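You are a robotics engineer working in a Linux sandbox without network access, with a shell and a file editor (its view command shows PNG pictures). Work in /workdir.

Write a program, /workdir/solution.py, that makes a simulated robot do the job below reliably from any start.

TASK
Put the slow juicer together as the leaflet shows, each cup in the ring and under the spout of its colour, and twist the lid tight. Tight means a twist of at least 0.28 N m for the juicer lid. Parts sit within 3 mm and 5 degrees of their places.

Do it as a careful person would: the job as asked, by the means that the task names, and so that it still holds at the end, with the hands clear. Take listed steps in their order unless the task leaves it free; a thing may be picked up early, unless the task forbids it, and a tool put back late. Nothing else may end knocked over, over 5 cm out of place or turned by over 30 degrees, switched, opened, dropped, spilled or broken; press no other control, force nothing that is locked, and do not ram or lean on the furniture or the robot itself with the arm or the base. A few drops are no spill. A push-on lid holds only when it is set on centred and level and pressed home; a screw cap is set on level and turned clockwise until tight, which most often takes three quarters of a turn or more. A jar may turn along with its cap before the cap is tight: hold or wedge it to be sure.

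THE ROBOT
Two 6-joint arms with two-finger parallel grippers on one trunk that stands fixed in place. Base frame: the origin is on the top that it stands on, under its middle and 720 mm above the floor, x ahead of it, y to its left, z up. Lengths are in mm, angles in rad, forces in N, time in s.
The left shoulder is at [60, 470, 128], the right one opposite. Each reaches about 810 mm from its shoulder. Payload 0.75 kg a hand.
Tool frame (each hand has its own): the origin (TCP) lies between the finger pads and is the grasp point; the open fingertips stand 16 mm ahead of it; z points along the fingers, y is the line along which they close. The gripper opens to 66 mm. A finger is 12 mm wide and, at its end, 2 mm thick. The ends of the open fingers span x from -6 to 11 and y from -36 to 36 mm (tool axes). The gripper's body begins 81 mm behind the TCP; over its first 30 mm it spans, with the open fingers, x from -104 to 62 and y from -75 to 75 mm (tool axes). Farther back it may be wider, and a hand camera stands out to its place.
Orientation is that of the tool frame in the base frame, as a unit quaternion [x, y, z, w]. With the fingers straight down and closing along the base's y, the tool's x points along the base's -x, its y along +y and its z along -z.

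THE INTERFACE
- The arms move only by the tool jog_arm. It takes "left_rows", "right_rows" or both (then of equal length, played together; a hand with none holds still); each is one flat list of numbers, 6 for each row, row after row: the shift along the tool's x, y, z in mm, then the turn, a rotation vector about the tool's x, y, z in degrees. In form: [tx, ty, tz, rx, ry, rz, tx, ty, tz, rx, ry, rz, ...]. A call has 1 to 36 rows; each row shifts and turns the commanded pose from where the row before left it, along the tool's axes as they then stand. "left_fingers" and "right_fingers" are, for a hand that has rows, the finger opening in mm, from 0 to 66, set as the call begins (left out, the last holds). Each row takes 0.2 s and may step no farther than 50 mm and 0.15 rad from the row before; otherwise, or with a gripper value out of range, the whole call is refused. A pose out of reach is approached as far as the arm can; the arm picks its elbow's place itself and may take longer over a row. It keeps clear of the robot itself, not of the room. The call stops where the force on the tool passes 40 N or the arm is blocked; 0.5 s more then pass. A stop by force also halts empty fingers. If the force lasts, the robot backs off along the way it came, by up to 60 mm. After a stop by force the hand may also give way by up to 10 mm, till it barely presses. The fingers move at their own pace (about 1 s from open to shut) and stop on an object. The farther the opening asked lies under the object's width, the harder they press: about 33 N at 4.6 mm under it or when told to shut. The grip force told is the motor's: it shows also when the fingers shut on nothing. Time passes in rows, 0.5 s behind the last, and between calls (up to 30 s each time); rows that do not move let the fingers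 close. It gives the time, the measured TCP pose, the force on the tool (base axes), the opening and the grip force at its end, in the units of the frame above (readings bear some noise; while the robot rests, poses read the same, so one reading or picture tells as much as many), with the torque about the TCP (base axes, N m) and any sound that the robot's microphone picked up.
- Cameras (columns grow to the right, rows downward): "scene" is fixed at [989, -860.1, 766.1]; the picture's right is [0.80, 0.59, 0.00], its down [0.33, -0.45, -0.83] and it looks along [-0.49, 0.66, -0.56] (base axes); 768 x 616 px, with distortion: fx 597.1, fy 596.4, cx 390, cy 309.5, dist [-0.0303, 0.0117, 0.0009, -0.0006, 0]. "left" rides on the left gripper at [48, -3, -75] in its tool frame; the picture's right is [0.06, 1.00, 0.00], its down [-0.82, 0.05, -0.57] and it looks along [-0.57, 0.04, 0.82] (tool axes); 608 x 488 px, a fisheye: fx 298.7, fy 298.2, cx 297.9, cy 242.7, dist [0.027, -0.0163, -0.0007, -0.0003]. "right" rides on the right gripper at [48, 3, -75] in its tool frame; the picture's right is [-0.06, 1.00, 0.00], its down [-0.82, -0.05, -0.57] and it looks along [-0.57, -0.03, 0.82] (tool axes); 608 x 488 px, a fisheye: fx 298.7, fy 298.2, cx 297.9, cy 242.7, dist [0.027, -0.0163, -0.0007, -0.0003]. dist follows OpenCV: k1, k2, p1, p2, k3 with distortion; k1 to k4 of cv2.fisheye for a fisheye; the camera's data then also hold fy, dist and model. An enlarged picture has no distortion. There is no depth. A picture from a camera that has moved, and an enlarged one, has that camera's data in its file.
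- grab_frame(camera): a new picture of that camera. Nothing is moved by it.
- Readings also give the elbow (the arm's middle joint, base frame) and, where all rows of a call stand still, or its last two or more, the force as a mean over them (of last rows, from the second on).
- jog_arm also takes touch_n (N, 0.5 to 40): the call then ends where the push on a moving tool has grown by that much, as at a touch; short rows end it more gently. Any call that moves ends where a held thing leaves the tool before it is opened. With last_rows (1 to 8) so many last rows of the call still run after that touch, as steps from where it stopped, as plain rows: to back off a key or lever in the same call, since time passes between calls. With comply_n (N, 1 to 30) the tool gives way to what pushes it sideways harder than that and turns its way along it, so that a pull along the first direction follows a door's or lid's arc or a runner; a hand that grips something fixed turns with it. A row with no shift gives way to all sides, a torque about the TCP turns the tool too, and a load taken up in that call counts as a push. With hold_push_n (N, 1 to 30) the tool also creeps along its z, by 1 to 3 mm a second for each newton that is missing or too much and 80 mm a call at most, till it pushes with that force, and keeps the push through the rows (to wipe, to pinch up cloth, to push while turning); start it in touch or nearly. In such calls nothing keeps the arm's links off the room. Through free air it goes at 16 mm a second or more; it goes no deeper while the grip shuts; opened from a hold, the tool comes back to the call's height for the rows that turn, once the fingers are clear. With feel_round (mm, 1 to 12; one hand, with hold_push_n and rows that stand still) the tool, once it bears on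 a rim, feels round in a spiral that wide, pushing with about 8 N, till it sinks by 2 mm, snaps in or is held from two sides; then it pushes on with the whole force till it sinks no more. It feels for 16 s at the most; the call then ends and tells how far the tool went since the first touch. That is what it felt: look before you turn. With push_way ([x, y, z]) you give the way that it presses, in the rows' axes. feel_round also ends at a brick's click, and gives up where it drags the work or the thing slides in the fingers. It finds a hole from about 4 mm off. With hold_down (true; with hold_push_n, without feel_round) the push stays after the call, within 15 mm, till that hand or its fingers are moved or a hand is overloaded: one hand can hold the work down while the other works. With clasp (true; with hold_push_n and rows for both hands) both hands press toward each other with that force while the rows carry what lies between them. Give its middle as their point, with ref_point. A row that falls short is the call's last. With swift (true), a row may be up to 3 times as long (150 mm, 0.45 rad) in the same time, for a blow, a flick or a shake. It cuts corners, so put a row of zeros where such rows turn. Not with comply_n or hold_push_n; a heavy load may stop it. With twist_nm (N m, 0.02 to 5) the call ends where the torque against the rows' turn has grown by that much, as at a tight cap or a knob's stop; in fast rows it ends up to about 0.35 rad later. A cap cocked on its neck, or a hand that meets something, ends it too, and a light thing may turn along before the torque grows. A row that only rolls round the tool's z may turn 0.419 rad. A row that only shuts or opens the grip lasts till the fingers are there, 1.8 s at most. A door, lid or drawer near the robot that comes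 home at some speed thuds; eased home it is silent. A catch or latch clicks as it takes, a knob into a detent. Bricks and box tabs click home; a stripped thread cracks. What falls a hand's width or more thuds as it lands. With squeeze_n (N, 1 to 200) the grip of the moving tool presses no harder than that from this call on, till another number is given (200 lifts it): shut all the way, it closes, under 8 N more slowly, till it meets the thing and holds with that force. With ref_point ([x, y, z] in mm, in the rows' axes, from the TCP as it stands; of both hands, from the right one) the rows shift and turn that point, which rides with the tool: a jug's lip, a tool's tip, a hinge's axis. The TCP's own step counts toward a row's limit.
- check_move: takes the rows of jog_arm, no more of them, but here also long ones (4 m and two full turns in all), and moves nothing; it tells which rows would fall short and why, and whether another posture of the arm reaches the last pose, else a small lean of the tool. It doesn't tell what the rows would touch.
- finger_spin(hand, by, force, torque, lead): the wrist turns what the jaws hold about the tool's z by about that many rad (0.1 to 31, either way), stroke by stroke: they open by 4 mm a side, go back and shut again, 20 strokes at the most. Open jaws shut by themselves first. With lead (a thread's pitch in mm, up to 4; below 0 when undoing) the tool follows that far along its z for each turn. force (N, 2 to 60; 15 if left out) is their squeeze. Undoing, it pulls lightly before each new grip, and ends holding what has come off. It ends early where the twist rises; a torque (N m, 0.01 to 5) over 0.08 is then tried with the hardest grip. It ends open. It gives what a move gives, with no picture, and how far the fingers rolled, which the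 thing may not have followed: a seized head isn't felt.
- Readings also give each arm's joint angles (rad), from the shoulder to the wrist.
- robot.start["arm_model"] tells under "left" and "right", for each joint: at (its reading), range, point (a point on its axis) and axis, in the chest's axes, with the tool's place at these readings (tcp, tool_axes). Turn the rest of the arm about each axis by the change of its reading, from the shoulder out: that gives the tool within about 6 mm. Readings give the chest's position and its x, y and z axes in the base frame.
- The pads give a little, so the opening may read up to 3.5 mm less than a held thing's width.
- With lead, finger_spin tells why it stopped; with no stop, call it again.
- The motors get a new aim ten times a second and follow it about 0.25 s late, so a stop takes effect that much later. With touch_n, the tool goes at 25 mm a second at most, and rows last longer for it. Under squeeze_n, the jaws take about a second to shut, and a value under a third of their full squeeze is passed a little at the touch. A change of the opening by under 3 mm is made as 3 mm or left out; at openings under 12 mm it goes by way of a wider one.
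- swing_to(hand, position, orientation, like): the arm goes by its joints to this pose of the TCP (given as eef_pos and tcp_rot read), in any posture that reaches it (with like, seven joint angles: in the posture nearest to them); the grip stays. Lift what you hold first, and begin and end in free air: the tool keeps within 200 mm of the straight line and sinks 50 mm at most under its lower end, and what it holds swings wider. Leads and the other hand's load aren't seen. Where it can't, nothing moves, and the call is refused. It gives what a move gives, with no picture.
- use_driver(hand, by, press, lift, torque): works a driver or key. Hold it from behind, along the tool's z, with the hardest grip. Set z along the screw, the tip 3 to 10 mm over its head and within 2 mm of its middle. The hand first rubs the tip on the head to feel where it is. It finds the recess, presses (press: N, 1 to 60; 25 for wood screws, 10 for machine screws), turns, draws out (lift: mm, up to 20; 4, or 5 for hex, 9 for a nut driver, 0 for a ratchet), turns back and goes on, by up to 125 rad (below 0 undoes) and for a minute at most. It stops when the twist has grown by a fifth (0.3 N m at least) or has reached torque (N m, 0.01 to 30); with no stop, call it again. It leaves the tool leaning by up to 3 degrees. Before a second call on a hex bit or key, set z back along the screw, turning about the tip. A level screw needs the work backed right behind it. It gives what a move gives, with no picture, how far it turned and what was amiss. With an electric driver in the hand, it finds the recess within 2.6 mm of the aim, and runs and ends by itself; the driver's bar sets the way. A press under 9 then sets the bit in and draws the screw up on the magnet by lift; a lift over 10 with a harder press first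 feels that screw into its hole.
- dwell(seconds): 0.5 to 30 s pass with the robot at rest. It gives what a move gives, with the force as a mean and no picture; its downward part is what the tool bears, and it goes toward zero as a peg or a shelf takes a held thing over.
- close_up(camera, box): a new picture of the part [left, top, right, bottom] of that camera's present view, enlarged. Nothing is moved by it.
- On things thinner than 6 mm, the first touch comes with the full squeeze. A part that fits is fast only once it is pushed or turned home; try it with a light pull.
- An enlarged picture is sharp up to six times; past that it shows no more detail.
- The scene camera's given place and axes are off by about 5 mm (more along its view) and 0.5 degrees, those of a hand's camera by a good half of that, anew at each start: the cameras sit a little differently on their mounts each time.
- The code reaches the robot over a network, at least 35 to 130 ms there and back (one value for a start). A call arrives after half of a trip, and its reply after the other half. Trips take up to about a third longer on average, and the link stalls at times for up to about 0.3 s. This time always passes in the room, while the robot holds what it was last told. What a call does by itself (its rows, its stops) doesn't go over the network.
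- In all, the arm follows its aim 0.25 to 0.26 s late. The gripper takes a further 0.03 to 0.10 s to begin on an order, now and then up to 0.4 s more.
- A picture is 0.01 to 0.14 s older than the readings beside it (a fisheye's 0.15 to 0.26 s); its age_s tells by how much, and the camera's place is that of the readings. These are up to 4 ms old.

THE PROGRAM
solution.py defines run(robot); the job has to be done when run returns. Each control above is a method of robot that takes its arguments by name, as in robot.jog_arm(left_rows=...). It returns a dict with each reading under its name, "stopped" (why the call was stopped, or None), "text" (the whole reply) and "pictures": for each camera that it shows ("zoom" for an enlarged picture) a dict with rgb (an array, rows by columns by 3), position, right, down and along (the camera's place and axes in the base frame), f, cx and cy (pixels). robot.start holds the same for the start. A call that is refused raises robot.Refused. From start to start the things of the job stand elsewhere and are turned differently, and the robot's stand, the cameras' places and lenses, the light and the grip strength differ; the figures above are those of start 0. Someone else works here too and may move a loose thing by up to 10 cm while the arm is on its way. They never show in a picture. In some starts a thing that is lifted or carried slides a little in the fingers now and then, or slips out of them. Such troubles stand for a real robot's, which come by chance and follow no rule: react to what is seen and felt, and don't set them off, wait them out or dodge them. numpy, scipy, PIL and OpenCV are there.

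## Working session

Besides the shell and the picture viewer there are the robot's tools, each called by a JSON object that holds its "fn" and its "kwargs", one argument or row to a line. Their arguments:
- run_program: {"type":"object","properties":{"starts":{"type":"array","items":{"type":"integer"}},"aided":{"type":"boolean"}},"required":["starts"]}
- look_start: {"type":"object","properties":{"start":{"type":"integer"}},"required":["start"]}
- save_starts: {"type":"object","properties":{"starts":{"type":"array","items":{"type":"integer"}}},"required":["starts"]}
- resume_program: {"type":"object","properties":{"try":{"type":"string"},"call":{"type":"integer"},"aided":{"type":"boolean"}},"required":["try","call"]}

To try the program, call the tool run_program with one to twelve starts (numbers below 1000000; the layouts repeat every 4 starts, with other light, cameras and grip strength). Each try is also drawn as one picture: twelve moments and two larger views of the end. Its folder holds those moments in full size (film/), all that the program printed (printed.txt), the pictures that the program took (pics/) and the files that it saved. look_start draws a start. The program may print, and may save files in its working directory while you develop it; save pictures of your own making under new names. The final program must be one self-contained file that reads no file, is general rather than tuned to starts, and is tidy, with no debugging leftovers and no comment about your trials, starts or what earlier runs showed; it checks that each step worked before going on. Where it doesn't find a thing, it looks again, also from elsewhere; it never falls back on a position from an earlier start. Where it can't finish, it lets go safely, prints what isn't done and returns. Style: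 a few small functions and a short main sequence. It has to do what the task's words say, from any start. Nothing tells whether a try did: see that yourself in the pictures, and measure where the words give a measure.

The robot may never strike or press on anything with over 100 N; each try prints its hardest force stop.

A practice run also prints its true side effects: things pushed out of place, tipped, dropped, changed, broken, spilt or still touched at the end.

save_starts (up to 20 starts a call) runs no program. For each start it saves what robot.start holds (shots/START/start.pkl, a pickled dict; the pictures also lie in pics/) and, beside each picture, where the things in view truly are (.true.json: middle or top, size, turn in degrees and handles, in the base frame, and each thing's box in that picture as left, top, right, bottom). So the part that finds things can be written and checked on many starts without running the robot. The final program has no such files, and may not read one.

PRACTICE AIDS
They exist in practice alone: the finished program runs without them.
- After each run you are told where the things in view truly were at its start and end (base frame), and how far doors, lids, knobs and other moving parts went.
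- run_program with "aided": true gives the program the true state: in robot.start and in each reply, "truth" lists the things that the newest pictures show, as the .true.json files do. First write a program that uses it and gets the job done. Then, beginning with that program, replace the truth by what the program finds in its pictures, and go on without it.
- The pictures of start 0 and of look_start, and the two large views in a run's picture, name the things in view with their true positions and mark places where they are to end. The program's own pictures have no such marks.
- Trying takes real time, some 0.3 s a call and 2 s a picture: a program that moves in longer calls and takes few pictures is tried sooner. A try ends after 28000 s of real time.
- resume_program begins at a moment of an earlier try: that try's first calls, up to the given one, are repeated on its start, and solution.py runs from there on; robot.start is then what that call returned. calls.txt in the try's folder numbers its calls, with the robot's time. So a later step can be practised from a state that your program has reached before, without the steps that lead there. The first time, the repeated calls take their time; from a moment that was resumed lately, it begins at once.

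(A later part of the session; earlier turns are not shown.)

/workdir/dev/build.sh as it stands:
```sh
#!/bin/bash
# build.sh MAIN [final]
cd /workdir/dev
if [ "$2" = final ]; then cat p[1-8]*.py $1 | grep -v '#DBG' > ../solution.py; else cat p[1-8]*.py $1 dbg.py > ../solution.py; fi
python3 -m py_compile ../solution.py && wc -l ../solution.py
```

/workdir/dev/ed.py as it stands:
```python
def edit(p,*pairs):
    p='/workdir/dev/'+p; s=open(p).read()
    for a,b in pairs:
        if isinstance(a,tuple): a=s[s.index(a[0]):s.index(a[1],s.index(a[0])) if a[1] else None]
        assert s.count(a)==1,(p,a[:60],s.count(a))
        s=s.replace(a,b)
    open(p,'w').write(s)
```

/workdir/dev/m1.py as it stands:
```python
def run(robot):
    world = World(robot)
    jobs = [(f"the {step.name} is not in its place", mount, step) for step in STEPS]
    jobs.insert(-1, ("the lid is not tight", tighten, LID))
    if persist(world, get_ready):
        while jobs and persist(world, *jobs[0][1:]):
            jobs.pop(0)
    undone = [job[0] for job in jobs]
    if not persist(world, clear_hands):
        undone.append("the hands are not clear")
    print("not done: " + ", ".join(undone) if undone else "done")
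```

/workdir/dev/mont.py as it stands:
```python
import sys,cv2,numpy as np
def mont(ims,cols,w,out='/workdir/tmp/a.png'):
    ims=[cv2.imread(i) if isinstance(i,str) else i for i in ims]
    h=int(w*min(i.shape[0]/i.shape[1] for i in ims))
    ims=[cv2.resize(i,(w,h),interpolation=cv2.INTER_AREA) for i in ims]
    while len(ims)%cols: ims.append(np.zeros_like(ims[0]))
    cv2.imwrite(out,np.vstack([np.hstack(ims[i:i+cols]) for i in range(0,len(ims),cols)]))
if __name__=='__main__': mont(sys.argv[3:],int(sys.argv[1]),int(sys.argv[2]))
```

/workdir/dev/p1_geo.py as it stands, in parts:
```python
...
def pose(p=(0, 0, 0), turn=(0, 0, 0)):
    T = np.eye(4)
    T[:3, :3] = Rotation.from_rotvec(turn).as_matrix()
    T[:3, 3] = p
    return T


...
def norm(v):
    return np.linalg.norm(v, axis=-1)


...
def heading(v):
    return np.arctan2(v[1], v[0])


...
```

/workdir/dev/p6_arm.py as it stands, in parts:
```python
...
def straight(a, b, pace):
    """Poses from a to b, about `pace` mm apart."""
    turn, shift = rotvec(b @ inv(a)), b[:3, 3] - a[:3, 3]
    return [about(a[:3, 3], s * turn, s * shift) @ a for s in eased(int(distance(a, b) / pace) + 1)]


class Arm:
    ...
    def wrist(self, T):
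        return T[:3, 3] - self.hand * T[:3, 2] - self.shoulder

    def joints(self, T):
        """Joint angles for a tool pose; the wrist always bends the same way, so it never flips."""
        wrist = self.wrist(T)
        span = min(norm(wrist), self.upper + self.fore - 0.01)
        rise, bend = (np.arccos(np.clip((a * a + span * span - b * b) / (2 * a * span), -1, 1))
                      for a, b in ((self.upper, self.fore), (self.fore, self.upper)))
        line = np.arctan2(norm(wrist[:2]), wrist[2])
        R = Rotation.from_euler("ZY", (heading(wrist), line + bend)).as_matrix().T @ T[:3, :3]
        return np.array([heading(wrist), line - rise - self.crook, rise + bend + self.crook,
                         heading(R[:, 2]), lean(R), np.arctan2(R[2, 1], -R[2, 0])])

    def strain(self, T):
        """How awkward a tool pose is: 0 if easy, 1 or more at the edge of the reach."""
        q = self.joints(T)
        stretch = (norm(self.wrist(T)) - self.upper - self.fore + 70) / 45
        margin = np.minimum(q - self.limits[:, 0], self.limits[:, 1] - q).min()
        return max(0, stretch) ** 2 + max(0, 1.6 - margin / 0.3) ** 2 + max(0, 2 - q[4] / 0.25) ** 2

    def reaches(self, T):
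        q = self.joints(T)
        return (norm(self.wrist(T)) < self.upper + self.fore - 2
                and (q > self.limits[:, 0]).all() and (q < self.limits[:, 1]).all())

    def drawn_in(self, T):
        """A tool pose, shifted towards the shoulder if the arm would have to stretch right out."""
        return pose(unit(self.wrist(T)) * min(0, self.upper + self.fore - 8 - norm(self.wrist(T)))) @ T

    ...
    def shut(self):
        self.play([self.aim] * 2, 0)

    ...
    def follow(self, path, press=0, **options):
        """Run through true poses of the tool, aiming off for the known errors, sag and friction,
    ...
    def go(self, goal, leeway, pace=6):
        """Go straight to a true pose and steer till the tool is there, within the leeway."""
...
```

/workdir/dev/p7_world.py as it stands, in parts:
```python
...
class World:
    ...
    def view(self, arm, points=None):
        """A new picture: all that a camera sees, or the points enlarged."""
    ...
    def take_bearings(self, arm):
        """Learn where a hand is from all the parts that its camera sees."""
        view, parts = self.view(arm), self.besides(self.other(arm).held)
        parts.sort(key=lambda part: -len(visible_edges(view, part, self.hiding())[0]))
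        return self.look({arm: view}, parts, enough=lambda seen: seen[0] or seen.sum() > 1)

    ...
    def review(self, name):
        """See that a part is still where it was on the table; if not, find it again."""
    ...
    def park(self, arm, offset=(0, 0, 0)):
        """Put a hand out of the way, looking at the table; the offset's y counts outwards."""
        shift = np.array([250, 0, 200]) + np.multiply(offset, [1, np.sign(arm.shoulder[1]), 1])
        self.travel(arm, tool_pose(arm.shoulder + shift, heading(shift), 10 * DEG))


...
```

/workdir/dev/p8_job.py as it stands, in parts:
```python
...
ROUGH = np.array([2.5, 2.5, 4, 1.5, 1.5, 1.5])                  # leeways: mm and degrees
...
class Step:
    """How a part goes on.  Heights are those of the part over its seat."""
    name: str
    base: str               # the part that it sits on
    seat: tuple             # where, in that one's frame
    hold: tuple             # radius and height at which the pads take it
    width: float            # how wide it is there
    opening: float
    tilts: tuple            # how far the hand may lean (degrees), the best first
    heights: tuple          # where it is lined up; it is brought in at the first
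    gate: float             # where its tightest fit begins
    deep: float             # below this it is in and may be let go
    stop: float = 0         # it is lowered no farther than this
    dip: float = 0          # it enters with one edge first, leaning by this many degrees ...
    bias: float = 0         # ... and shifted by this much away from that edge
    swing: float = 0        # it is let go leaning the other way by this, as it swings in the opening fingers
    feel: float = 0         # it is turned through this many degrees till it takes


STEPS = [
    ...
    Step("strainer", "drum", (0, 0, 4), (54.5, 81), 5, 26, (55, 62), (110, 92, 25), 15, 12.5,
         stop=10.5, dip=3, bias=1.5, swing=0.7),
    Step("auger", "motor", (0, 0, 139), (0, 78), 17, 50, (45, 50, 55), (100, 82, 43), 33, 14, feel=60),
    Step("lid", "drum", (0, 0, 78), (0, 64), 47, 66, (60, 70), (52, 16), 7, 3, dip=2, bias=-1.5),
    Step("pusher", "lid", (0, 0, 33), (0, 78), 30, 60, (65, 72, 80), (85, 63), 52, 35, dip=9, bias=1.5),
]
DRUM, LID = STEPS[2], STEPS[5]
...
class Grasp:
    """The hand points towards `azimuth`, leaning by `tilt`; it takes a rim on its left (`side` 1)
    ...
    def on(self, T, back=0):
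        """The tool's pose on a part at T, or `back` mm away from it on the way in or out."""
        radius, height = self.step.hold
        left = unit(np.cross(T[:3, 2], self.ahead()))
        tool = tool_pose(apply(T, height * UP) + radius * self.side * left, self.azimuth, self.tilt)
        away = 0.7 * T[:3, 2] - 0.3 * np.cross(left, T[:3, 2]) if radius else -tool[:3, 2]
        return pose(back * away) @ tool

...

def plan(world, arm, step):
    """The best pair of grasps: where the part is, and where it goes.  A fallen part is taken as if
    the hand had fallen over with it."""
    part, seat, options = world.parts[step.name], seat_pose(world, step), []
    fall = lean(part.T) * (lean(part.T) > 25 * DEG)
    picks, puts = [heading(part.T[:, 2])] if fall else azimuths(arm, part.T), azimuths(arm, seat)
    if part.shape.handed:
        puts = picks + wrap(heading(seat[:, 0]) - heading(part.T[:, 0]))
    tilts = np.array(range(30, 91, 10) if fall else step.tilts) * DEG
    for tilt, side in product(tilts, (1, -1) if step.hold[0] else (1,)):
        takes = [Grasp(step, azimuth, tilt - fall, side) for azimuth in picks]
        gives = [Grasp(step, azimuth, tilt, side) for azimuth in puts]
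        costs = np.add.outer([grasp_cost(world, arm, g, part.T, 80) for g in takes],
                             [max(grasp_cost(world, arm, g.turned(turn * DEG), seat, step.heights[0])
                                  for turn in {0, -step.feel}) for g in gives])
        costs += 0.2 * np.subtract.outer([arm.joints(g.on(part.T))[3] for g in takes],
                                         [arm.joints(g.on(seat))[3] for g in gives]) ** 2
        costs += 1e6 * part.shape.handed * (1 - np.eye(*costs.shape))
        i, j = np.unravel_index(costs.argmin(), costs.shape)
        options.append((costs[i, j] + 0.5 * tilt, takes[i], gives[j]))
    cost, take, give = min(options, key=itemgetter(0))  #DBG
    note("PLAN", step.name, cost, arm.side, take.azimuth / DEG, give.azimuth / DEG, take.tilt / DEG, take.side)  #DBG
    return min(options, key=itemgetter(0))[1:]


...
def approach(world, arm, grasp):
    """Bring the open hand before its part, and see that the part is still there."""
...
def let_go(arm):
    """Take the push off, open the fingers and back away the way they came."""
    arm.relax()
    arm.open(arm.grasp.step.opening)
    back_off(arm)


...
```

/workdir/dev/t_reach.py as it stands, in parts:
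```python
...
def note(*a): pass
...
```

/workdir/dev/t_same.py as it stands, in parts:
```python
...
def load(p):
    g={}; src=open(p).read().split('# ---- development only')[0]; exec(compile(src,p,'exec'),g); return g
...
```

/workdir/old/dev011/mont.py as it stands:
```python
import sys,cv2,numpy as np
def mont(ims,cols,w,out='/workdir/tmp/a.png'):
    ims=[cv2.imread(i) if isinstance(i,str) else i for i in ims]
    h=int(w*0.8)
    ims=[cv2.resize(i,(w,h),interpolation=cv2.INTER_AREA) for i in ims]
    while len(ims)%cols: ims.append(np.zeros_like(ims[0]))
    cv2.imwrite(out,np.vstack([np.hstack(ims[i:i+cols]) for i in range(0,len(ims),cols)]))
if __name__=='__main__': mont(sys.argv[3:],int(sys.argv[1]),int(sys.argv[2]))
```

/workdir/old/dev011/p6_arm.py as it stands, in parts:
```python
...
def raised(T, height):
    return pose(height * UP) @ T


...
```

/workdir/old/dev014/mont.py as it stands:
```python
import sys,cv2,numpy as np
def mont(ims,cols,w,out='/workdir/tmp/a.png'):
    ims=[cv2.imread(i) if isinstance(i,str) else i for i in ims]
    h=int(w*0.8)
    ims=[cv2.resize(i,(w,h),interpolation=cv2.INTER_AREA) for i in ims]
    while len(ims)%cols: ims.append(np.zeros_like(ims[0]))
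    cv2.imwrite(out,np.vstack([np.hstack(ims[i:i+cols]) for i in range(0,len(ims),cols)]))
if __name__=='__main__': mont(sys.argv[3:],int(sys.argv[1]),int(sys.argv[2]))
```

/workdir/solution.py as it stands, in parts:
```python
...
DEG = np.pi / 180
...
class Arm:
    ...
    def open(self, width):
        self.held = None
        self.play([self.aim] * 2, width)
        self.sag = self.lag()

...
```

```bash
cd /workdir
python3 - <<'E'
exec(open('dev/ed.py').read())
edit('p8_job.py',
('''    feel: float = 0         # it is turned through this many degrees till it takes
''','''    feel: float = 0         # it is turned through this many degrees till it takes
    stretch: float = 0      # the hand may lean this much more where the arm can hardly reach
'''),
('stop=10.5, dip=3, bias=1.5, swing=0.7),','stop=10.5, dip=3, bias=1.5, swing=0.7),'),
('''(100, 82, 43), 33, 14, feel=60),''','''(100, 82, 43), 33, 14,
         feel=60, stretch=9),'''),
('''(85, 63), 52, 35, dip=9, bias=1.5),''','''(85, 63), 52, 35,
         dip=9, bias=1.5, stretch=8),'''),
('''    tilts = np.array(range(30, 91, 10) if fall else step.tilts) * DEG
    for tilt, side in product(tilts, (1, -1) if step.hold[0] else (1,)):
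        takes =''','''    tilts = {step.tilts[-1] + step.stretch: 1} | dict.fromkeys(range(30, 91, 10) if fall else step.tilts, 0)
    for degrees, side in product(tilts, (1, -1) if step.hold[0] else (1,)):
        tilt = degrees * DEG
        takes ='''),
('options.append((costs[i, j] + 0.5 * tilt, takes[i], gives[j]))','options.append((costs[i, j] + 0.5 * tilt + tilts[degrees], takes[i], gives[j]))'),
)
E
grep -n 'tilts' dev/p8_job.py; python3 dev/t_reach.py
```

```text
20:    tilts: tuple            # how far the hand may lean (degrees), the best first
121:    tilts = {step.tilts[-1] + step.stretch: 1} | dict.fromkeys(range(30, 91, 10) if fall else step.tilts, 0)
122:    for degrees, side in product(tilts, (1, -1) if step.hold[0] else (1,)):
133:        options.append((costs[i, j] + 0.5 * tilt + tilts[degrees], takes[i], gives[j]))
(469, -45, 86)  jui143 pul77 dru70 str53 aug57 lid56 tw70 pus40
(500, -16, 81)  jui118 pul55 dru45 str49 aug22 lid58 tw61 pus42
(440, -45, 90)  jui158 pul101 dru70 str45 aug73 lid71 tw86 pus55
(530, -16, 90)  jui65 pul57 dru29 str37 aug29 lid40 tw42 pus25
(530, -80, 100)  jui69 pul69 dru65 str-4! aug40 lid8 tw66 pus12
(530, 40, 78)  jui66 pul59 dru-6! str47 aug-6! lid74 tw56 pus57
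(470, 60, 102)  jui55 pul106 dru14 str72 aug14 lid93 tw78 pus81
(470, -100, 78)  jui181 pul64 dru80 str15 aug72 lid27 tw101 pus13
(560, -20, 90)  jui55 pul61 dru11 str16 aug12 lid29 tw37 pus15
(500, -16, 81) mirrored jui118 pul55 dru45 str31 aug22 lid58 tw61 pus42
```

```bash
cd /workdir; cp old/v038/p8_job.py dev/p8_job.py; python3 - <<'E'
exec(open('dev/ed.py').read())
edit('p6_arm.py',
('''    def joints(self, T):
''','''    def spare(self, T):
        """How much farther than to a tool pose the arm could stretch."""
        return self.upper + self.fore - norm(self.wrist(T))

    def joints(self, T):
'''),
('        stretch = (norm(self.wrist(T)) - self.upper - self.fore + 70) / 45\n','        stretch = (70 - self.spare(T)) / 45\n'),
('''        return (norm(self.wrist(T)) < self.upper + self.fore - 2
                and (q > self.limits[:, 0]).all() and (q < self.limits[:, 1]).all())
''','''        return self.spare(T) > 2 and (q > self.limits[:, 0]).all() and (q < self.limits[:, 1]).all()
'''),
('min(0, self.upper + self.fore - 8 - norm(self.wrist(T)))) @ T','min(0, self.spare(T) - 8)) @ T'))
edit('p8_job.py',
('''    feel: float = 0         # it is turned through this many degrees till it takes
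''','''    feel: float = 0         # it is turned through this many degrees till it takes
    stretch: float = 0      # the hand leans this much more where the arm can hardly reach
'''),
('''(100, 82, 43), 33, 14, feel=60),''','''(100, 82, 43), 33, 14,
         feel=60, stretch=8),'''),
('''def plan(world, arm, step):
''','''def tilts_for(arm, step, seat):
    grasp = Grasp(step, heading(seat[:3, 3] - arm.shoulder), max(step.tilts) * DEG, 1)
    is_far = arm.spare(raised(grasp.on(seat), step.heights[0])) < 20
    return np.add(step.tilts, is_far * step.stretch)


def plan(world, arm, step):
'''),
('if fall else step.tilts) * DEG','if fall else tilts_for(arm, step, seat)) * DEG'))
E
cat > dev/m_far.py <<'E'
_ready=get_ready
def get_ready(world):
    _ready(world)
    motor,drum=world.parts['motor'],world.parts['drum'].T[:2,3]
    homes=np.array([(399,-340),(426,-366),(415,-340),(415,-340)]); k=2 if motor.T[0,3]>488 else [0,1,3][norm(homes[[0,1,3]]-drum).argmin()]
    goal=np.array([(508,-60),(512,8),(526,12),(442,-55)][k],float)
    step=Step("motor","motor",(0,0,0),(0,140),13,40,(55,),(10,),0,0); arm=world.arms[1]
    for _ in range(3):
        delta=np.r_[goal-motor.T[:2,3],0]; note('MOTOR',motor.T[:2,3],heading(motor.T[:,0])/DEG,goal)
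        if norm(delta)<7: break
        grasp=Grasp(step,heading(motor.T[:3,3]-arm.shoulder)+0.3,55*DEG,1)
        try:
            approach(world,arm,grasp); arm.grasp=grasp; arm.go(grasp.on(motor.T),ROUGH); arm.shut(); a=arm.tool
            arm.follow(straight(a,pose(delta)@a,2),may_stop=True)
            arm.go(pose(delta)@a,ROUGH)
        except Trouble as e: note('far',e); a=arm.tool
        motor.T=pose((arm.tool-a)[:3,3]*[1,1,0])@motor.T
        if arm.grasp: let_go(arm)
        world.park(arm); world.review('motor'); world.review('motor')
    world.surveyed=world.view(None)
    for arm in world.arms: world.take_bearings(arm)
E
cat dev/m1.py >> dev/m_far.py; python3 dev/t_reach.py | cut -c1-90; dev/build.sh m_far.py
```

```text
(469, -45, 86)  jui143 pul77 dru70 str53 aug57 lid56 tw70 pus40
(500, -16, 81)  jui118 pul55 dru45 str49 aug22 lid58 tw61 pus42
(440, -45, 90)  jui158 pul101 dru70 str45 aug73 lid71 tw86 pus55
(530, -16, 90)  jui65 pul57 dru29 str37 aug4 lid40 tw42 pus25
(530, -80, 100)  jui69 pul69 dru65 str-4! aug40 lid8 tw66 pus-5!
(530, 40, 78)  jui66 pul59 dru-6! str47 aug-9! lid74 tw56 pus57
(470, 60, 102)  jui55 pul106 dru14 str72 aug12 lid93 tw78 pus81
(470, -100, 78)  jui181 pul64 dru80 str15 aug72 lid27 tw101 pus13
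(560, -20, 90)  jui55 pul61 dru11 str16 aug10 lid29 tw37 pus15
(500, -16, 81) mirrored jui118 pul55 dru45 str31 aug22 lid58 tw61 pus42
1741 ../solution.py
```

{"fn": "run_program", "kwargs": {
  "starts": [60,61,62,63],
  "aided": true
}}

```text
start 60: the program ran to its end; ended at 773 s after 561 calls; force stops 0; side effects: none; picture: runs/039_start60/film.png
truly, at the start (base frame, mm): juicer motor middle [470.0, -50.0, 87.0], turned 89.0 degrees; juice cup middle [537.0, -410.0, 56.0], turned 90.0 degrees; pulp cup middle [548.0, 354.0, 56.0], turned 99.0 degrees; juicer drum middle [399.0, -340.0, 51.0], turned 90.0 degrees; juicer strainer middle [560.0, 215.0, 46.0], turned 99.0 degrees; juicer auger middle [537.0, -280.0, 51.0], turned 90.0 degrees; juicer pusher middle [416.0, 168.0, 50.0], turned 99.0 degrees; juicer lid middle [407.0, 308.0, 51.0], turned 99.0 degrees; juicer leaflet middle [187.0, -25.0, 133.0], turned 95.0 degrees; grey draining board middle [477.0, 264.0, 4.0], turned 99.0 degrees; white draining board middle [459.0, -340.0, 4.0], turned 90.0 degrees
truly, at the end (base frame, mm): juicer motor middle [481.0, -54.0, 87.0], turned 92.0 degrees; juice cup middle [486.0, -162.0, 60.0], turned 153.0 degrees; pulp cup middle [476.0, 53.0, 60.0], turned 49.0 degrees; juicer drum middle [482.0, -54.0, 175.0], turned 72.0 degrees; juicer strainer middle [481.0, -55.0, 174.0], turned 37.0 degrees; juicer auger middle [537.0, -280.0, 51.0], turned 90.0 degrees; juicer pusher middle [416.0, 168.0, 50.0], turned 99.0 degrees; juicer lid middle [407.0, 308.0, 51.0], turned 99.0 degrees; white draining board middle [459.0, -340.0, 4.0], turned 90.0 degrees; grey draining board middle [477.0, 264.0, 4.0], turned 99.0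 degrees
trouble: the strainer does not sit in its place
trouble: the fingers missed the strainer
trouble: the fingers missed the strainer
trouble: the strainer does not sit in its place
trouble: the fingers missed the strainer
trouble: the fingers missed the strainer
not done: the strainer is not in its place, the auger is not in its place, the lid is not in its place, the lid is not tight, the pusher is not in its place

start 61: the program ran to its end; ended at 762 s after 539 calls; force stops 0; side effects: none; picture: runs/039_start61/film.png
truly, at the start (base frame, mm): juicer motor middle [469.0, -45.0, 87.0], turned 86.0 degrees; juice cup middle [572.0, -418.0, 56.0], turned 97.0 degrees; pulp cup middle [537.0, 378.0, 56.0], turned 90.0 degrees; juicer drum middle [426.0, -366.0, 51.0], turned 97.0 degrees; juicer strainer middle [528.0, 238.0, 46.0], turned 90.0 degrees; juicer auger middle [556.0, -289.0, 51.0], turned 97.0 degrees; juicer pusher middle [378.0, 214.0, 50.0], turned 90.0 degrees; juicer lid middle [391.0, 354.0, 51.0], turned 90.0 degrees; grey draining board middle [453.0, 300.0, 4.0], turned 90.0 degrees; white draining board middle [486.0, -358.0, 4.0], turned 97.0 degrees; juicer leaflet middle [173.0, -33.0, 133.0], turned 92.0 degrees
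truly, at the end (base frame, mm): juicer motor middle [510.0, -2.0, 87.0], turned 81.0 degrees; juice cup middle [494.0, -109.0, 60.0], turned 153.0 degrees; pulp cup middle [527.0, 103.0, 60.0], turned 33.0 degrees; juicer drum middle [509.0, -2.0, 168.0], turned 80.0 degrees; juicer strainer middle [508.0, -1.0, 167.0], turned 94.0 degrees; juicer auger middle [509.0, -2.0, 182.0], turned 81.0 degrees; juicer pusher middle [508.0, -1.0, 273.0], turned 120.0 degrees; juicer lid middle [509.0, -2.0, 241.0], turned 5.0 degrees; white draining board middle [486.0, -358.0, 4.0], turned 97.0 degrees; grey draining board middle [453.0, 300.0, 4.0], turned 90.0 degrees
done

start 62: the program ran to its end; ended at 698 s after 474 calls; force stops 0; side effects: none; picture: runs/039_start62/film.png
truly, at the start (base frame, mm): juicer motor middle [500.0, -16.0, 87.0], turned 81.0 degrees; juice cup middle [556.0, -403.0, 56.0], turned 93.0 degrees; pulp cup middle [542.0, 398.0, 56.0], turned 90.0 degrees; juicer drum middle [415.0, -340.0, 51.0], turned 93.0 degrees; juicer strainer middle [532.0, 258.0, 46.0], turned 90.0 degrees; juicer auger middle [550.0, -273.0, 51.0], turned 93.0 degrees; juicer pusher middle [382.0, 234.0, 50.0], turned 90.0 degrees; juicer lid middle [395.0, 374.0, 51.0], turned 90.0 degrees; grey draining board middle [457.0, 320.0, 4.0], turned 90.0 degrees; white draining board middle [475.0, -337.0, 4.0], turned 93.0 degrees; juicer leaflet middle [164.0, -14.0, 133.0], turned 91.0 degrees
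truly, at the end (base frame, mm): juicer motor middle [528.0, 12.0, 87.0], turned 78.0 degrees; juice cup middle [506.0, -94.0, 61.0], turned 132.0 degrees; pulp cup middle [549.0, 117.0, 60.0], turned 45.0 degrees; juicer drum middle [526.0, 12.0, 168.0], turned 78.0 degrees; juicer strainer middle [526.0, 12.0, 167.0], turned 94.0 degrees; juicer auger middle [528.0, 12.0, 182.0], turned 78.0 degrees; juicer pusher middle [526.0, 12.0, 273.0], turned 118.0 degrees; juicer lid middle [526.0, 12.0, 241.0], turned 2.0 degrees; white draining board middle [475.0, -337.0, 4.0], turned 93.0 degrees; grey draining board middle [457.0, 320.0, 4.0], turned 90.0 degrees
done

start 63: the program ran to its end; ended at 820 s after 584 calls; force stops 1, the hardest at 42 N; side effects: none; picture: runs/039_start63/film.png
truly, at the start (base frame, mm): juicer motor middle [469.0, -45.0, 87.0], turned 88.0 degrees; juice cup middle [553.0, -410.0, 56.0], turned 90.0 degrees; pulp cup middle [561.0, 362.0, 56.0], turned 81.0 degrees; juicer drum middle [415.0, -340.0, 51.0], turned 90.0 degrees; juicer strainer middle [529.0, 226.0, 46.0], turned 81.0 degrees; juicer auger middle [553.0, -280.0, 51.0], turned 90.0 degrees; juicer pusher middle [378.0, 227.0, 50.0], turned 81.0 degrees; juicer lid middle [413.0, 363.0, 51.0], turned 81.0 degrees; grey draining board middle [465.0, 299.0, 4.0], turned 81.0 degrees; white draining board middle [475.0, -340.0, 4.0], turned 90.0 degrees; juicer leaflet middle [169.0, -58.0, 133.0], turned 86.0 degrees
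truly, at the end (base frame, mm): juicer motor middle [450.0, -61.0, 87.0], turned 87.0 degrees; juice cup middle [446.0, -168.0, 60.0], turned 150.0 degrees; pulp cup middle [456.0, 46.0, 60.0], turned 27.0 degrees; juicer drum middle [452.0, -61.0, 168.0], turned 87.0 degrees; juicer strainer middle [451.0, -61.0, 167.0], turned 70.0 degrees; juicer auger middle [450.0, -61.0, 182.0], turned 88.0 degrees; juicer pusher middle [452.0, -61.0, 273.0], turned 101.0 degrees; juicer lid middle [452.0, -61.0, 241.0], turned -11.0 degrees; white draining board middle [475.0, -340.0, 4.0], turned 90.0 degrees; grey draining board middle [465.0, 299.0, 4.0], turned 81.0 degrees
trouble: stopped in row 4 (right hand): the force on the tool passed its limit at 42 N (the readings are from after the stop); the commanded pose is now the measured one
done
```

```bash
cd /workdir; grep -h 'MOTOR\|far \|PLAN\|TROUBLE\|STOPPED\|TEXT' runs/039_start60/log.txt | cut -c1-150; echo; grep -h 'MOTOR\|far \|PLAN\|TROUBLE\|STOPPED\|TEXT' runs/039_start63/log.txt | cut -c1-170; sed -n '/lined up strainer/,/TROUBLE/p' runs/039_start60/log.txt | head -60 | sed 's/ s:.*est/ est/' | cut -c1-170
```

```text
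[17|9] MOTOR [472.8 -47.7] 89.40 [508. -60.]
[39|66] MOTOR [480.6 -50.5] 91.44 [508. -60.]
[61|104] MOTOR [483.1 -51.2] 91.96 [508. -60.]
[87|141] PLAN juice cup 0.46 right 7.48 75.98 30.00 1
[139|204] PLAN pulp cup 0.36 left -22.82 -74.56 30.00 1
[180|246] PLAN drum 0.70 right 61.17 63.10 42.00 1
[298|388] PLAN strainer 2.06 left 13.47 -30.73 62.00 1
[347|446] TROUBLE the strainer does not sit in its place
[364|475] PLAN strainer 1.17 left -70.72 -70.77 62.00 -1
[376|497] TROUBLE the fingers missed the strainer
[396|527] PLAN strainer 1.17 left -70.79 -70.80 62.00 -1
[413|552] TROUBLE the fingers missed the strainer
[433|582] PLAN strainer 1.17 left -70.83 -70.80 62.00 -1
[477|636] TROUBLE the strainer does not sit in its place
[495|666] PLAN strainer 1.20 left -70.91 -70.74 62.00 -1
[512|693] TROUBLE the fingers missed the strainer
[532|723] PLAN strainer 1.22 left -70.79 -70.78 62.00 -1
[554|758] TROUBLE the fingers missed the strainer

[17|7] MOTOR [469.4 -42.2] 87.63 [442. -55.]
[40|63] MOTOR [450.3 -58.1] 87.72 [442. -55.]
[62|98] MOTOR [450.2 -58.3] 87.66 [442. -55.]
[88|132] PLAN juice cup 0.40 right 7.08 68.22 30.00 1
[136|183] PLAN pulp cup 0.36 left -21.90 -76.84 30.00 1
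[183|233] PLAN drum 0.59 right 50.33 47.92 42.00 -1
[223|298] STOPPED stopped in row 4 (right hand): the force on the tool passed its limit at 42 N (the readings are from after the stop); the commanded pose is now the meas
[223|298] TROUBLE stopped in row 4 (right hand): the force on the tool passed its limit at 42 N (the readings are from after the stop); the commanded pose is now the meas
[243|330] PLAN drum 0.37 right 46.50 48.64 42.00 1
[299|395] PLAN strainer 1.33 left -67.33 -73.46 62.00 -1
[356|467] PLAN auger 0.69 right 51.35 76.50 50.00 1
[435|570] PLAN lid 0.99 left -66.61 -73.67 70.00 1
[520|707] STOPPED stopped in row 20 (right hand): the torque grew by the amount asked; the commanded pose is now the measured one
[526|713] PLAN pusher 1.37 left -87.34 -73.59 80.00 1
[331|431] CHECKPOINT lined up strainer 331
[331|431]    lower 21.20 0
[332|432]       steer [  0.    0.    9.4  21.   -8.7 -14.9] [ 0. -0.  0.] [-0.4 -0.6  1.5  0.1 -0.1 -0.2] [ 1.1 -1.   2. ]
[332|432]    lower 20.28 1.97
[333|433]       steer [  0.    0.    8.2  17.   -1.7 -22.5] [ 0. -0.  0.] [-0.2  0.  -0.9 -0.1 -0.2 -0. ] [ 1.4 -0.4  1.5]
[333|433]    lower 16.92 0.51
[334|434]       steer [ 0.   4.1  0.  -1.5 -4.2  0.8] [ 0.  0. -0.] [ 1.   0.6  3.2 -0.5 -0.3  0.3] [0.1 0.4 0.7]
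[334|434]    lower 17.70 2.52
[335|434]       steer [  0.    0.    0.  -18.5   2.7  23. ] [ 0. -0. -0.] [-1.2 -0.2  0.1 -0.2  0.4 -0.3] [ 0.6 -0.1  0.5]
[335|434]    lower 15.40 1.37
[336|435]       steer [  0.    0.   13.3  37.  -11.  -44.7] [ 0. -0.  0.] [ 0.1  1.3  0.5  0.4 -0.5 -0.1] [-0.1 -0.7  1.9]
[336|435]    lower 13.48 1.10
[337|437]       steer [  0.    0.   14.3  17.   -9.8 -68. ] [ 0. -0.  0.] [-0.7  0.1 -0.8 -0.2 -0.2  0.8] [-0.7  0.5  0.1]
[337|437]    lower 10.18 0.00
[340|437]  look strainer 61.2 est [ -0.3   0.5 138.    0.5] TRUE [ -1.   0. 139.   0.]
[340|437]  look strainer 61.2 est [ -0.3   0.5 138.    0.5] TRUE [ -1.   0. 139.   0.]
[340|437]   OFF strainer [ 1.2 10.2  0.5] [-0.6 -0. ]
[341|441]       steer [  0.    0.    0.   -0.9   7.  -22.3] [ 0. -0. -0.] [ 0.2 -0.2  0.1  0.7 -0.7  1.5] [-0.2  1.7  1.3]
[341|441]   OFF strainer [ 0.3 10.3  0.4] [ 0.6 -0.1]
[347|446]  look strainer 41.6 est [  0.5  -1.4 129.1   0.9] TRUE [  1.   2. 128.   3.]
[347|446]  look strainer 53.5 est [  1.4   2.3 131.3   3.3] TRUE [  1.   2. 128.   3.]
[347|446]   OFF strainer [2.7 3.5 3.3] [ 1.5 -0.9]
[347|446] TROUBLE the strainer does not sit in its place
[463|623] CHECKPOINT lined up strainer 463
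[463|623]    lower 25.31 0
[464|626]       steer [ 0.   8.1  0.   2.4  2.1 -6.7] [ 0.  0. -0.] [ 1.   0.2 -0.6  0.2 -0.3 -0.5] [-0.6  1.7 -2.6]
[464|626]    lower 18.77 0.00
[465|627]       steer [  0.    0.    8.3 -12.2  -6.2   5.8] [ 0. -0.  0.] [ 1.1 -0.3  1.5  0.1 -0.  -0.4] [ 1.6 -0.3  0.3]
[465|627]    lower 17.84 1.88
[466|628]       steer [ 0.   0.   6.9 -4.7 -3.   4.7] [ 0. -0.  0.] [ 0.6 -0.3 -0.4  0.1 -0.  -0.4] [ 0.4 -1.  -1.4]
[466|628]    lower 15.02 0.78
[467|629]       steer [ 0.   0.   9.6 -3.5 -5.9 22.5] [ 0. -0.  0.] [-0.6 -0.2 -0.   0.   0.7 -0.8] [ 1.1 -0.8  0.2]
[467|629]    lower 12.57 0.32
[468|630]       steer [  0.    0.   15.9  -5.6 -10.5  67.2] [ 0. -0.  0.] [ 0.7 -0.8 -1.7  0.3  0.5 -2.1] [ 1.3 -1.3  1.3]
[468|630]    lower 8.42 0.00
[471|630]  look strainer 56.9 est [ -0.7   1.  135.5   0.5] TRUE [ -1.   1. 136.   1.]
[471|630]   OFF strainer [0.8 7.8 0.5] [-0.8 -0.2]
[471|630]   OFF strainer [0.8 7.8 0.5] [-0.8 -0.2]
[477|636]  look strainer 49.7 est [ -0.4   2.3 127.8   0.4] TRUE [ -1.   0. 136.   0.]
[477|636]  look strainer 58.9 est [ -1.    0.4 134.9   0.2] TRUE [ -1.   0. 136.   0.]
[477|636]   OFF strainer [2.  7.4 0.2] [-0.9 -1.6]
[477|636] TROUBLE the strainer does not sit in its place
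```

```bash
cd /workdir; python3 - <<'E'
import pickle
rec=pickle.load(open('/workdir/runs/039_start60/rec.pkl','rb')); last={}
for n,(k,a,o) in enumerate(rec):
    if n<230 or not o.get('pictures'): continue
    for t in o.get('truth') or []:
        if t['name'] in('juicer drum','juicer strainer','juicer motor'):
            v=(t['centre'],t['yaw'],t.get('tilt',0),t['foot_top_z'])
            if last.get(t['name'])!=v and (t['name']!='juicer strainer' or 336<n<420): print(n,t['name'][7:],*v)
            last[t['name']]=v
for n in range(340,346):
    k,a,o=rec[n]; print(n,k,{x:y for x,y in a.items() if 'rows' not in x},o.get('left_eef_pos'),o.get('left_width'),o.get('left_contact_force'))
E
ls runs/039_start60/look034*; python3 dev/mont.py 1 1500 runs/039_start60/look0340.jpg runs/039_start60/look0347b.jpg
```

```text
230 motor [481.0, -54.0, 87.0] 92.0 0 [0.0, 173.0]
230 drum [482.0, -57.0, 183.0] 92.0 0 [140.0, 226.0]
248 drum [482.0, -54.0, 174.0] 93.0 4 [128.0, 221.0]
249 drum [482.0, -54.0, 174.0] 92.0 4 [128.0, 221.0]
255 drum [482.0, -54.0, 175.0] 93.0 3 [128.0, 222.0]
262 drum [483.0, -54.0, 177.0] 92.0 1 [132.0, 221.0]
267 drum [483.0, -55.0, 176.0] 91.0 1 [131.0, 221.0]
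276 drum [481.0, -55.0, 179.0] 90.0 6 [125.0, 233.0]
277 drum [481.0, -55.0, 179.0] 91.0 6 [125.0, 233.0]
289 drum [482.0, -53.0, 169.0] 92.0 1 [124.0, 213.0]
295 drum [482.0, -53.0, 168.0] 91.0 0 [125.0, 210.0]
338 drum [481.0, -53.0, 168.0] 92.0 0 [125.0, 210.0]
338 strainer [480.0, -54.0, 177.0] 60.0 0 [139.0, 214.0]
339 strainer [480.0, -54.0, 176.0] 60.0 0 [139.0, 214.0]
345 drum [482.0, -52.0, 171.0] 94.0 3 [122.0, 220.0]
345 strainer [482.0, -52.0, 170.0] 63.0 3 [128.0, 212.0]
384 strainer [481.0, -52.0, 170.0] 62.0 3 [128.0, 212.0]
421 drum [481.0, -53.0, 171.0] 93.0 3 [122.0, 220.0]
448 drum [483.0, -57.0, 184.0] 87.0 5 [135.0, 234.0]
449 drum [483.0, -57.0, 185.0] 87.0 5 [136.0, 235.0]
453 drum [478.0, -55.0, 278.0] 86.0 3 [229.0, 326.0]
454 drum [478.0, -55.0, 278.0] 85.0 3 [230.0, 326.0]
461 drum [479.0, -54.0, 192.0] 86.0 3 [144.0, 240.0]
469 drum [481.0, -53.0, 175.0] 84.0 1 [131.0, 219.0]
475 drum [480.0, -54.0, 175.0] 84.0 0 [132.0, 217.0]
520 drum [482.0, -54.0, 175.0] 75.0 0 [132.0, 217.0]
340 grab_frame {'camera': 'left'} None None None
341 jog_arm {} [507.0, 2.2, 221.9] 6.3 [-0.2, 1.7, 1.3]
342 jog_arm {} [506.6, 2.2, 222.0] 6.3 [-2.2, 2.1, -2.7]
343 jog_arm {'left_fingers': 26.0} [500.7, -3.9, 222.5] 25.8 [-1.6, -2.6, -0.8]
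344 jog_arm {} [490.2, 13.3, 272.8] 26.1 [0.6, -0.9, -3.1]
345 close_up {'camera': 'scene', 'box': [271, 204, 405, 312]} None None None
runs/039_start60/look0340.jpg
runs/039_start60/look0340b.jpg
runs/039_start60/look0347.jpg
runs/039_start60/look0347b.jpg
```

View /workdir/tmp/a.png

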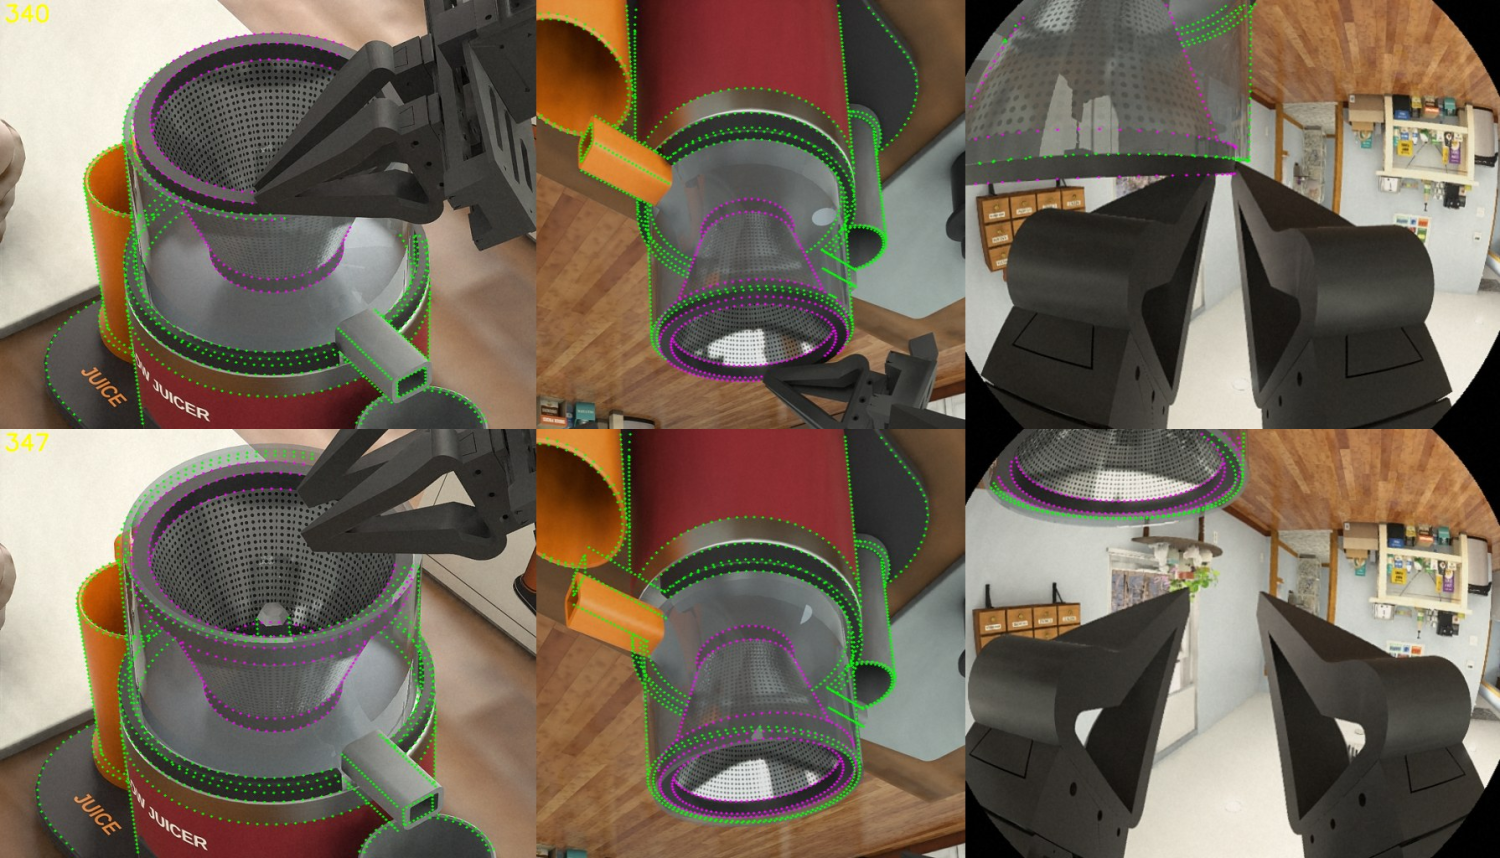

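```bash
cd /workdir; cat > dev/a_rel.py <<'E'
import pickle,glob,sys,re,numpy as np
for pre in sys.argv[1:]:
  out=[]
  for d in sorted(glob.glob(f'/workdir/runs/{pre}_start*')):
    rec=pickle.load(open(d+'/rec.pkl','rb')); prev=None
    ups=[int(m[1]) for m in re.finditer(r'CHECKPOINT lined up strainer (\d+)',open(d+'/log.txt').read())]
    done=set()
    for u in ups:
      for n in range(u,min(u+60,len(rec))):
        k,a,o=rec[n]
        if a.get('left_fingers'):
            if n not in done:
                p=next(rec[j][2] for j in range(n-1,0,-1) if 'left_eef_pos' in rec[j][2])
                dd=np.subtract(o['left_eef_pos'],p['left_eef_pos']); out.append(f"{d.split('start')[1]}:{np.hypot(*dd[:2]):.1f}/w{p['left_width']:.1f}")
            done.add(n); break
  print(pre,*out)
E
python3 dev/a_rel.py 028 034 035 039; awk -F'[][|]' '$2>=204 && $2<=226' runs/039_start63/log.txt | sed 's/ s:.*est/ est/' | cut -c1-160
```

```text
028 27:5.7/w5.3 28:7.9/w6.2 29:8.1/w5.3 33:7.7/w5.1 34:5.9/w4.8 35:8.3/w5.2
034 36:2.8/w6.0 37:0.1/w5.1 38:0.8/w5.2 39:6.0/w4.9 40:0.1/w6.1 41:0.3/w6.5 42:1.1/w5.0 42:5.2/w5.0 43:6.7/w5.0 44:1.3/w6.5 45:5.3/w5.3 46:5.0/w5.0 47:7.2/w5.9
035 48:8.3/w5.5 49:0.1/w6.5 50:7.8/w5.0 51:7.2/w5.0 52:0.3/w6.2 53:5.3/w5.0 54:6.1/w5.3 55:7.4/w5.0 56:0.1/w6.2 58:7.0/w5.1 59:9.0/w6.3
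039 60:8.5/w6.3 60:1.5/w7.8 61:5.0/w4.8 62:7.1/w5.1 63:6.3/w5.2
[205|265]   arrived [ 1.1 -0.2 -1.5 -0.4 -0.1 -0.1]
[208|265]  look drum 59.6 est [  2.3   0.9 205.1   0.1] TRUE [  3.   1. 204.   0.]
[208|265]  look drum 57.6 est [  2.3   0.9 205.1   0.1] TRUE [  3.   1. 204.   0.]
[208|265]   OFF drum [ 2.5 81.   0.7] [2.4 0.9]
[209|270]       steer [  0.    0.   25.4   8.  -15.5 -14.8] [-0.  0.  0.] [-1.   0.1  1.7 -0.1  0.4 -0.4] [5.4 3.1 0.6]
[210|272]       steer [  0.    0.   51.    1.8 -52.7 -12.3] [-0.  0.  0.] [-1.  -0.4 -0.9 -0.5  0.4 -0.1] [5.1 4.7 1.3]
[212|276]       steer [ 12.3  24.6  17.8  -5.5  20.  -13.8] [6.9 0.  0. ] [12.3 -1.1 21.9  2.3 -2.2 -1.2] [ 4.3 -1.8 21.9]
[213|277]       steer [16.9 21.8 16.4 -4.5 17.4 -3.6] [0. 0. 0.] [12.6 -3.4 19.9  2.1 -1.7 -1.5] [ 4.2 -4.4 23.3]
[214|279]       steer [21.2 19.9 15.9 -5.7 10.8 -5.4] [0. 0. 0.] [13.  -4.7 18.7  1.8 -1.7 -1.6] [ 5.2 -4.6 24. ]
[215|281]       steer [22.3 19.4 14.7 -1.9  9.1 -7. ] [0.  0.2 0.1] [13.  -5.2 18.2  1.8 -1.6 -1.6] [ 2.4 -7.  23.2]
[216|283]       steer [23.5 18.8 14.7 -3.9  7.8 -4.9] [0.  0.3 0.6] [13.4 -5.5 17.5  1.8 -1.5 -1.6] [ 1.5 -8.6 21.4]
[219|283]  BADLOOK drum 23.4 est [ 12.4  -7.  162.6   1.7] TRUE [ 13.   1. 149.  13.]
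[219|283]  look drum 51.8 est [ 12.4   0.8 173.6  12.9] TRUE [ 13.   1. 149.  13.]
[219|283]  look drum 51.8 est [ 12.4   0.8 173.6  12.9] TRUE [ 13.   1. 149.  13.]
[219|283]  look drum 51.2 est [ 12.4   0.8 173.6  12.9] TRUE [ 13.   1. 149.  13.]
[219|283]   OFF drum [11.  49.5 13.7] [6.9 8.5]
[221|295]       steer [  0.   30.9  22.1  -4.1   8.6 -12.2] [-0.  23.9  0. ] [ 5.4  2.9 26.   2.4 -2.2 -0.5] [-1.9 -6.5 34.1]
[222|297]       steer [  0.   30.3  17.5  13.9   7.2 -19.7] [-0.  0.  0.] [ 14.5 -11.3   6.5   0.8  -0.4  -1.8] [ 1.8 -8.2 33. ]
[223|298] STOPPED stopped in row 4 (right hand): the force on the tool passed its limit at 42 N (the readings are from after the stop); the commanded pose is no
[223|298] TROUBLE stopped in row 4 (right hand): the force on the tool passed its limit at 42 N (the readings are from after the stop); the commanded pose is no
[223|298] CHECKPOINT trouble 223
[226|305] travel right gap 28 up 60.00 0.00 q [ 0.  -0.4  1.6  0.   1.7  0. ] 0.01
```

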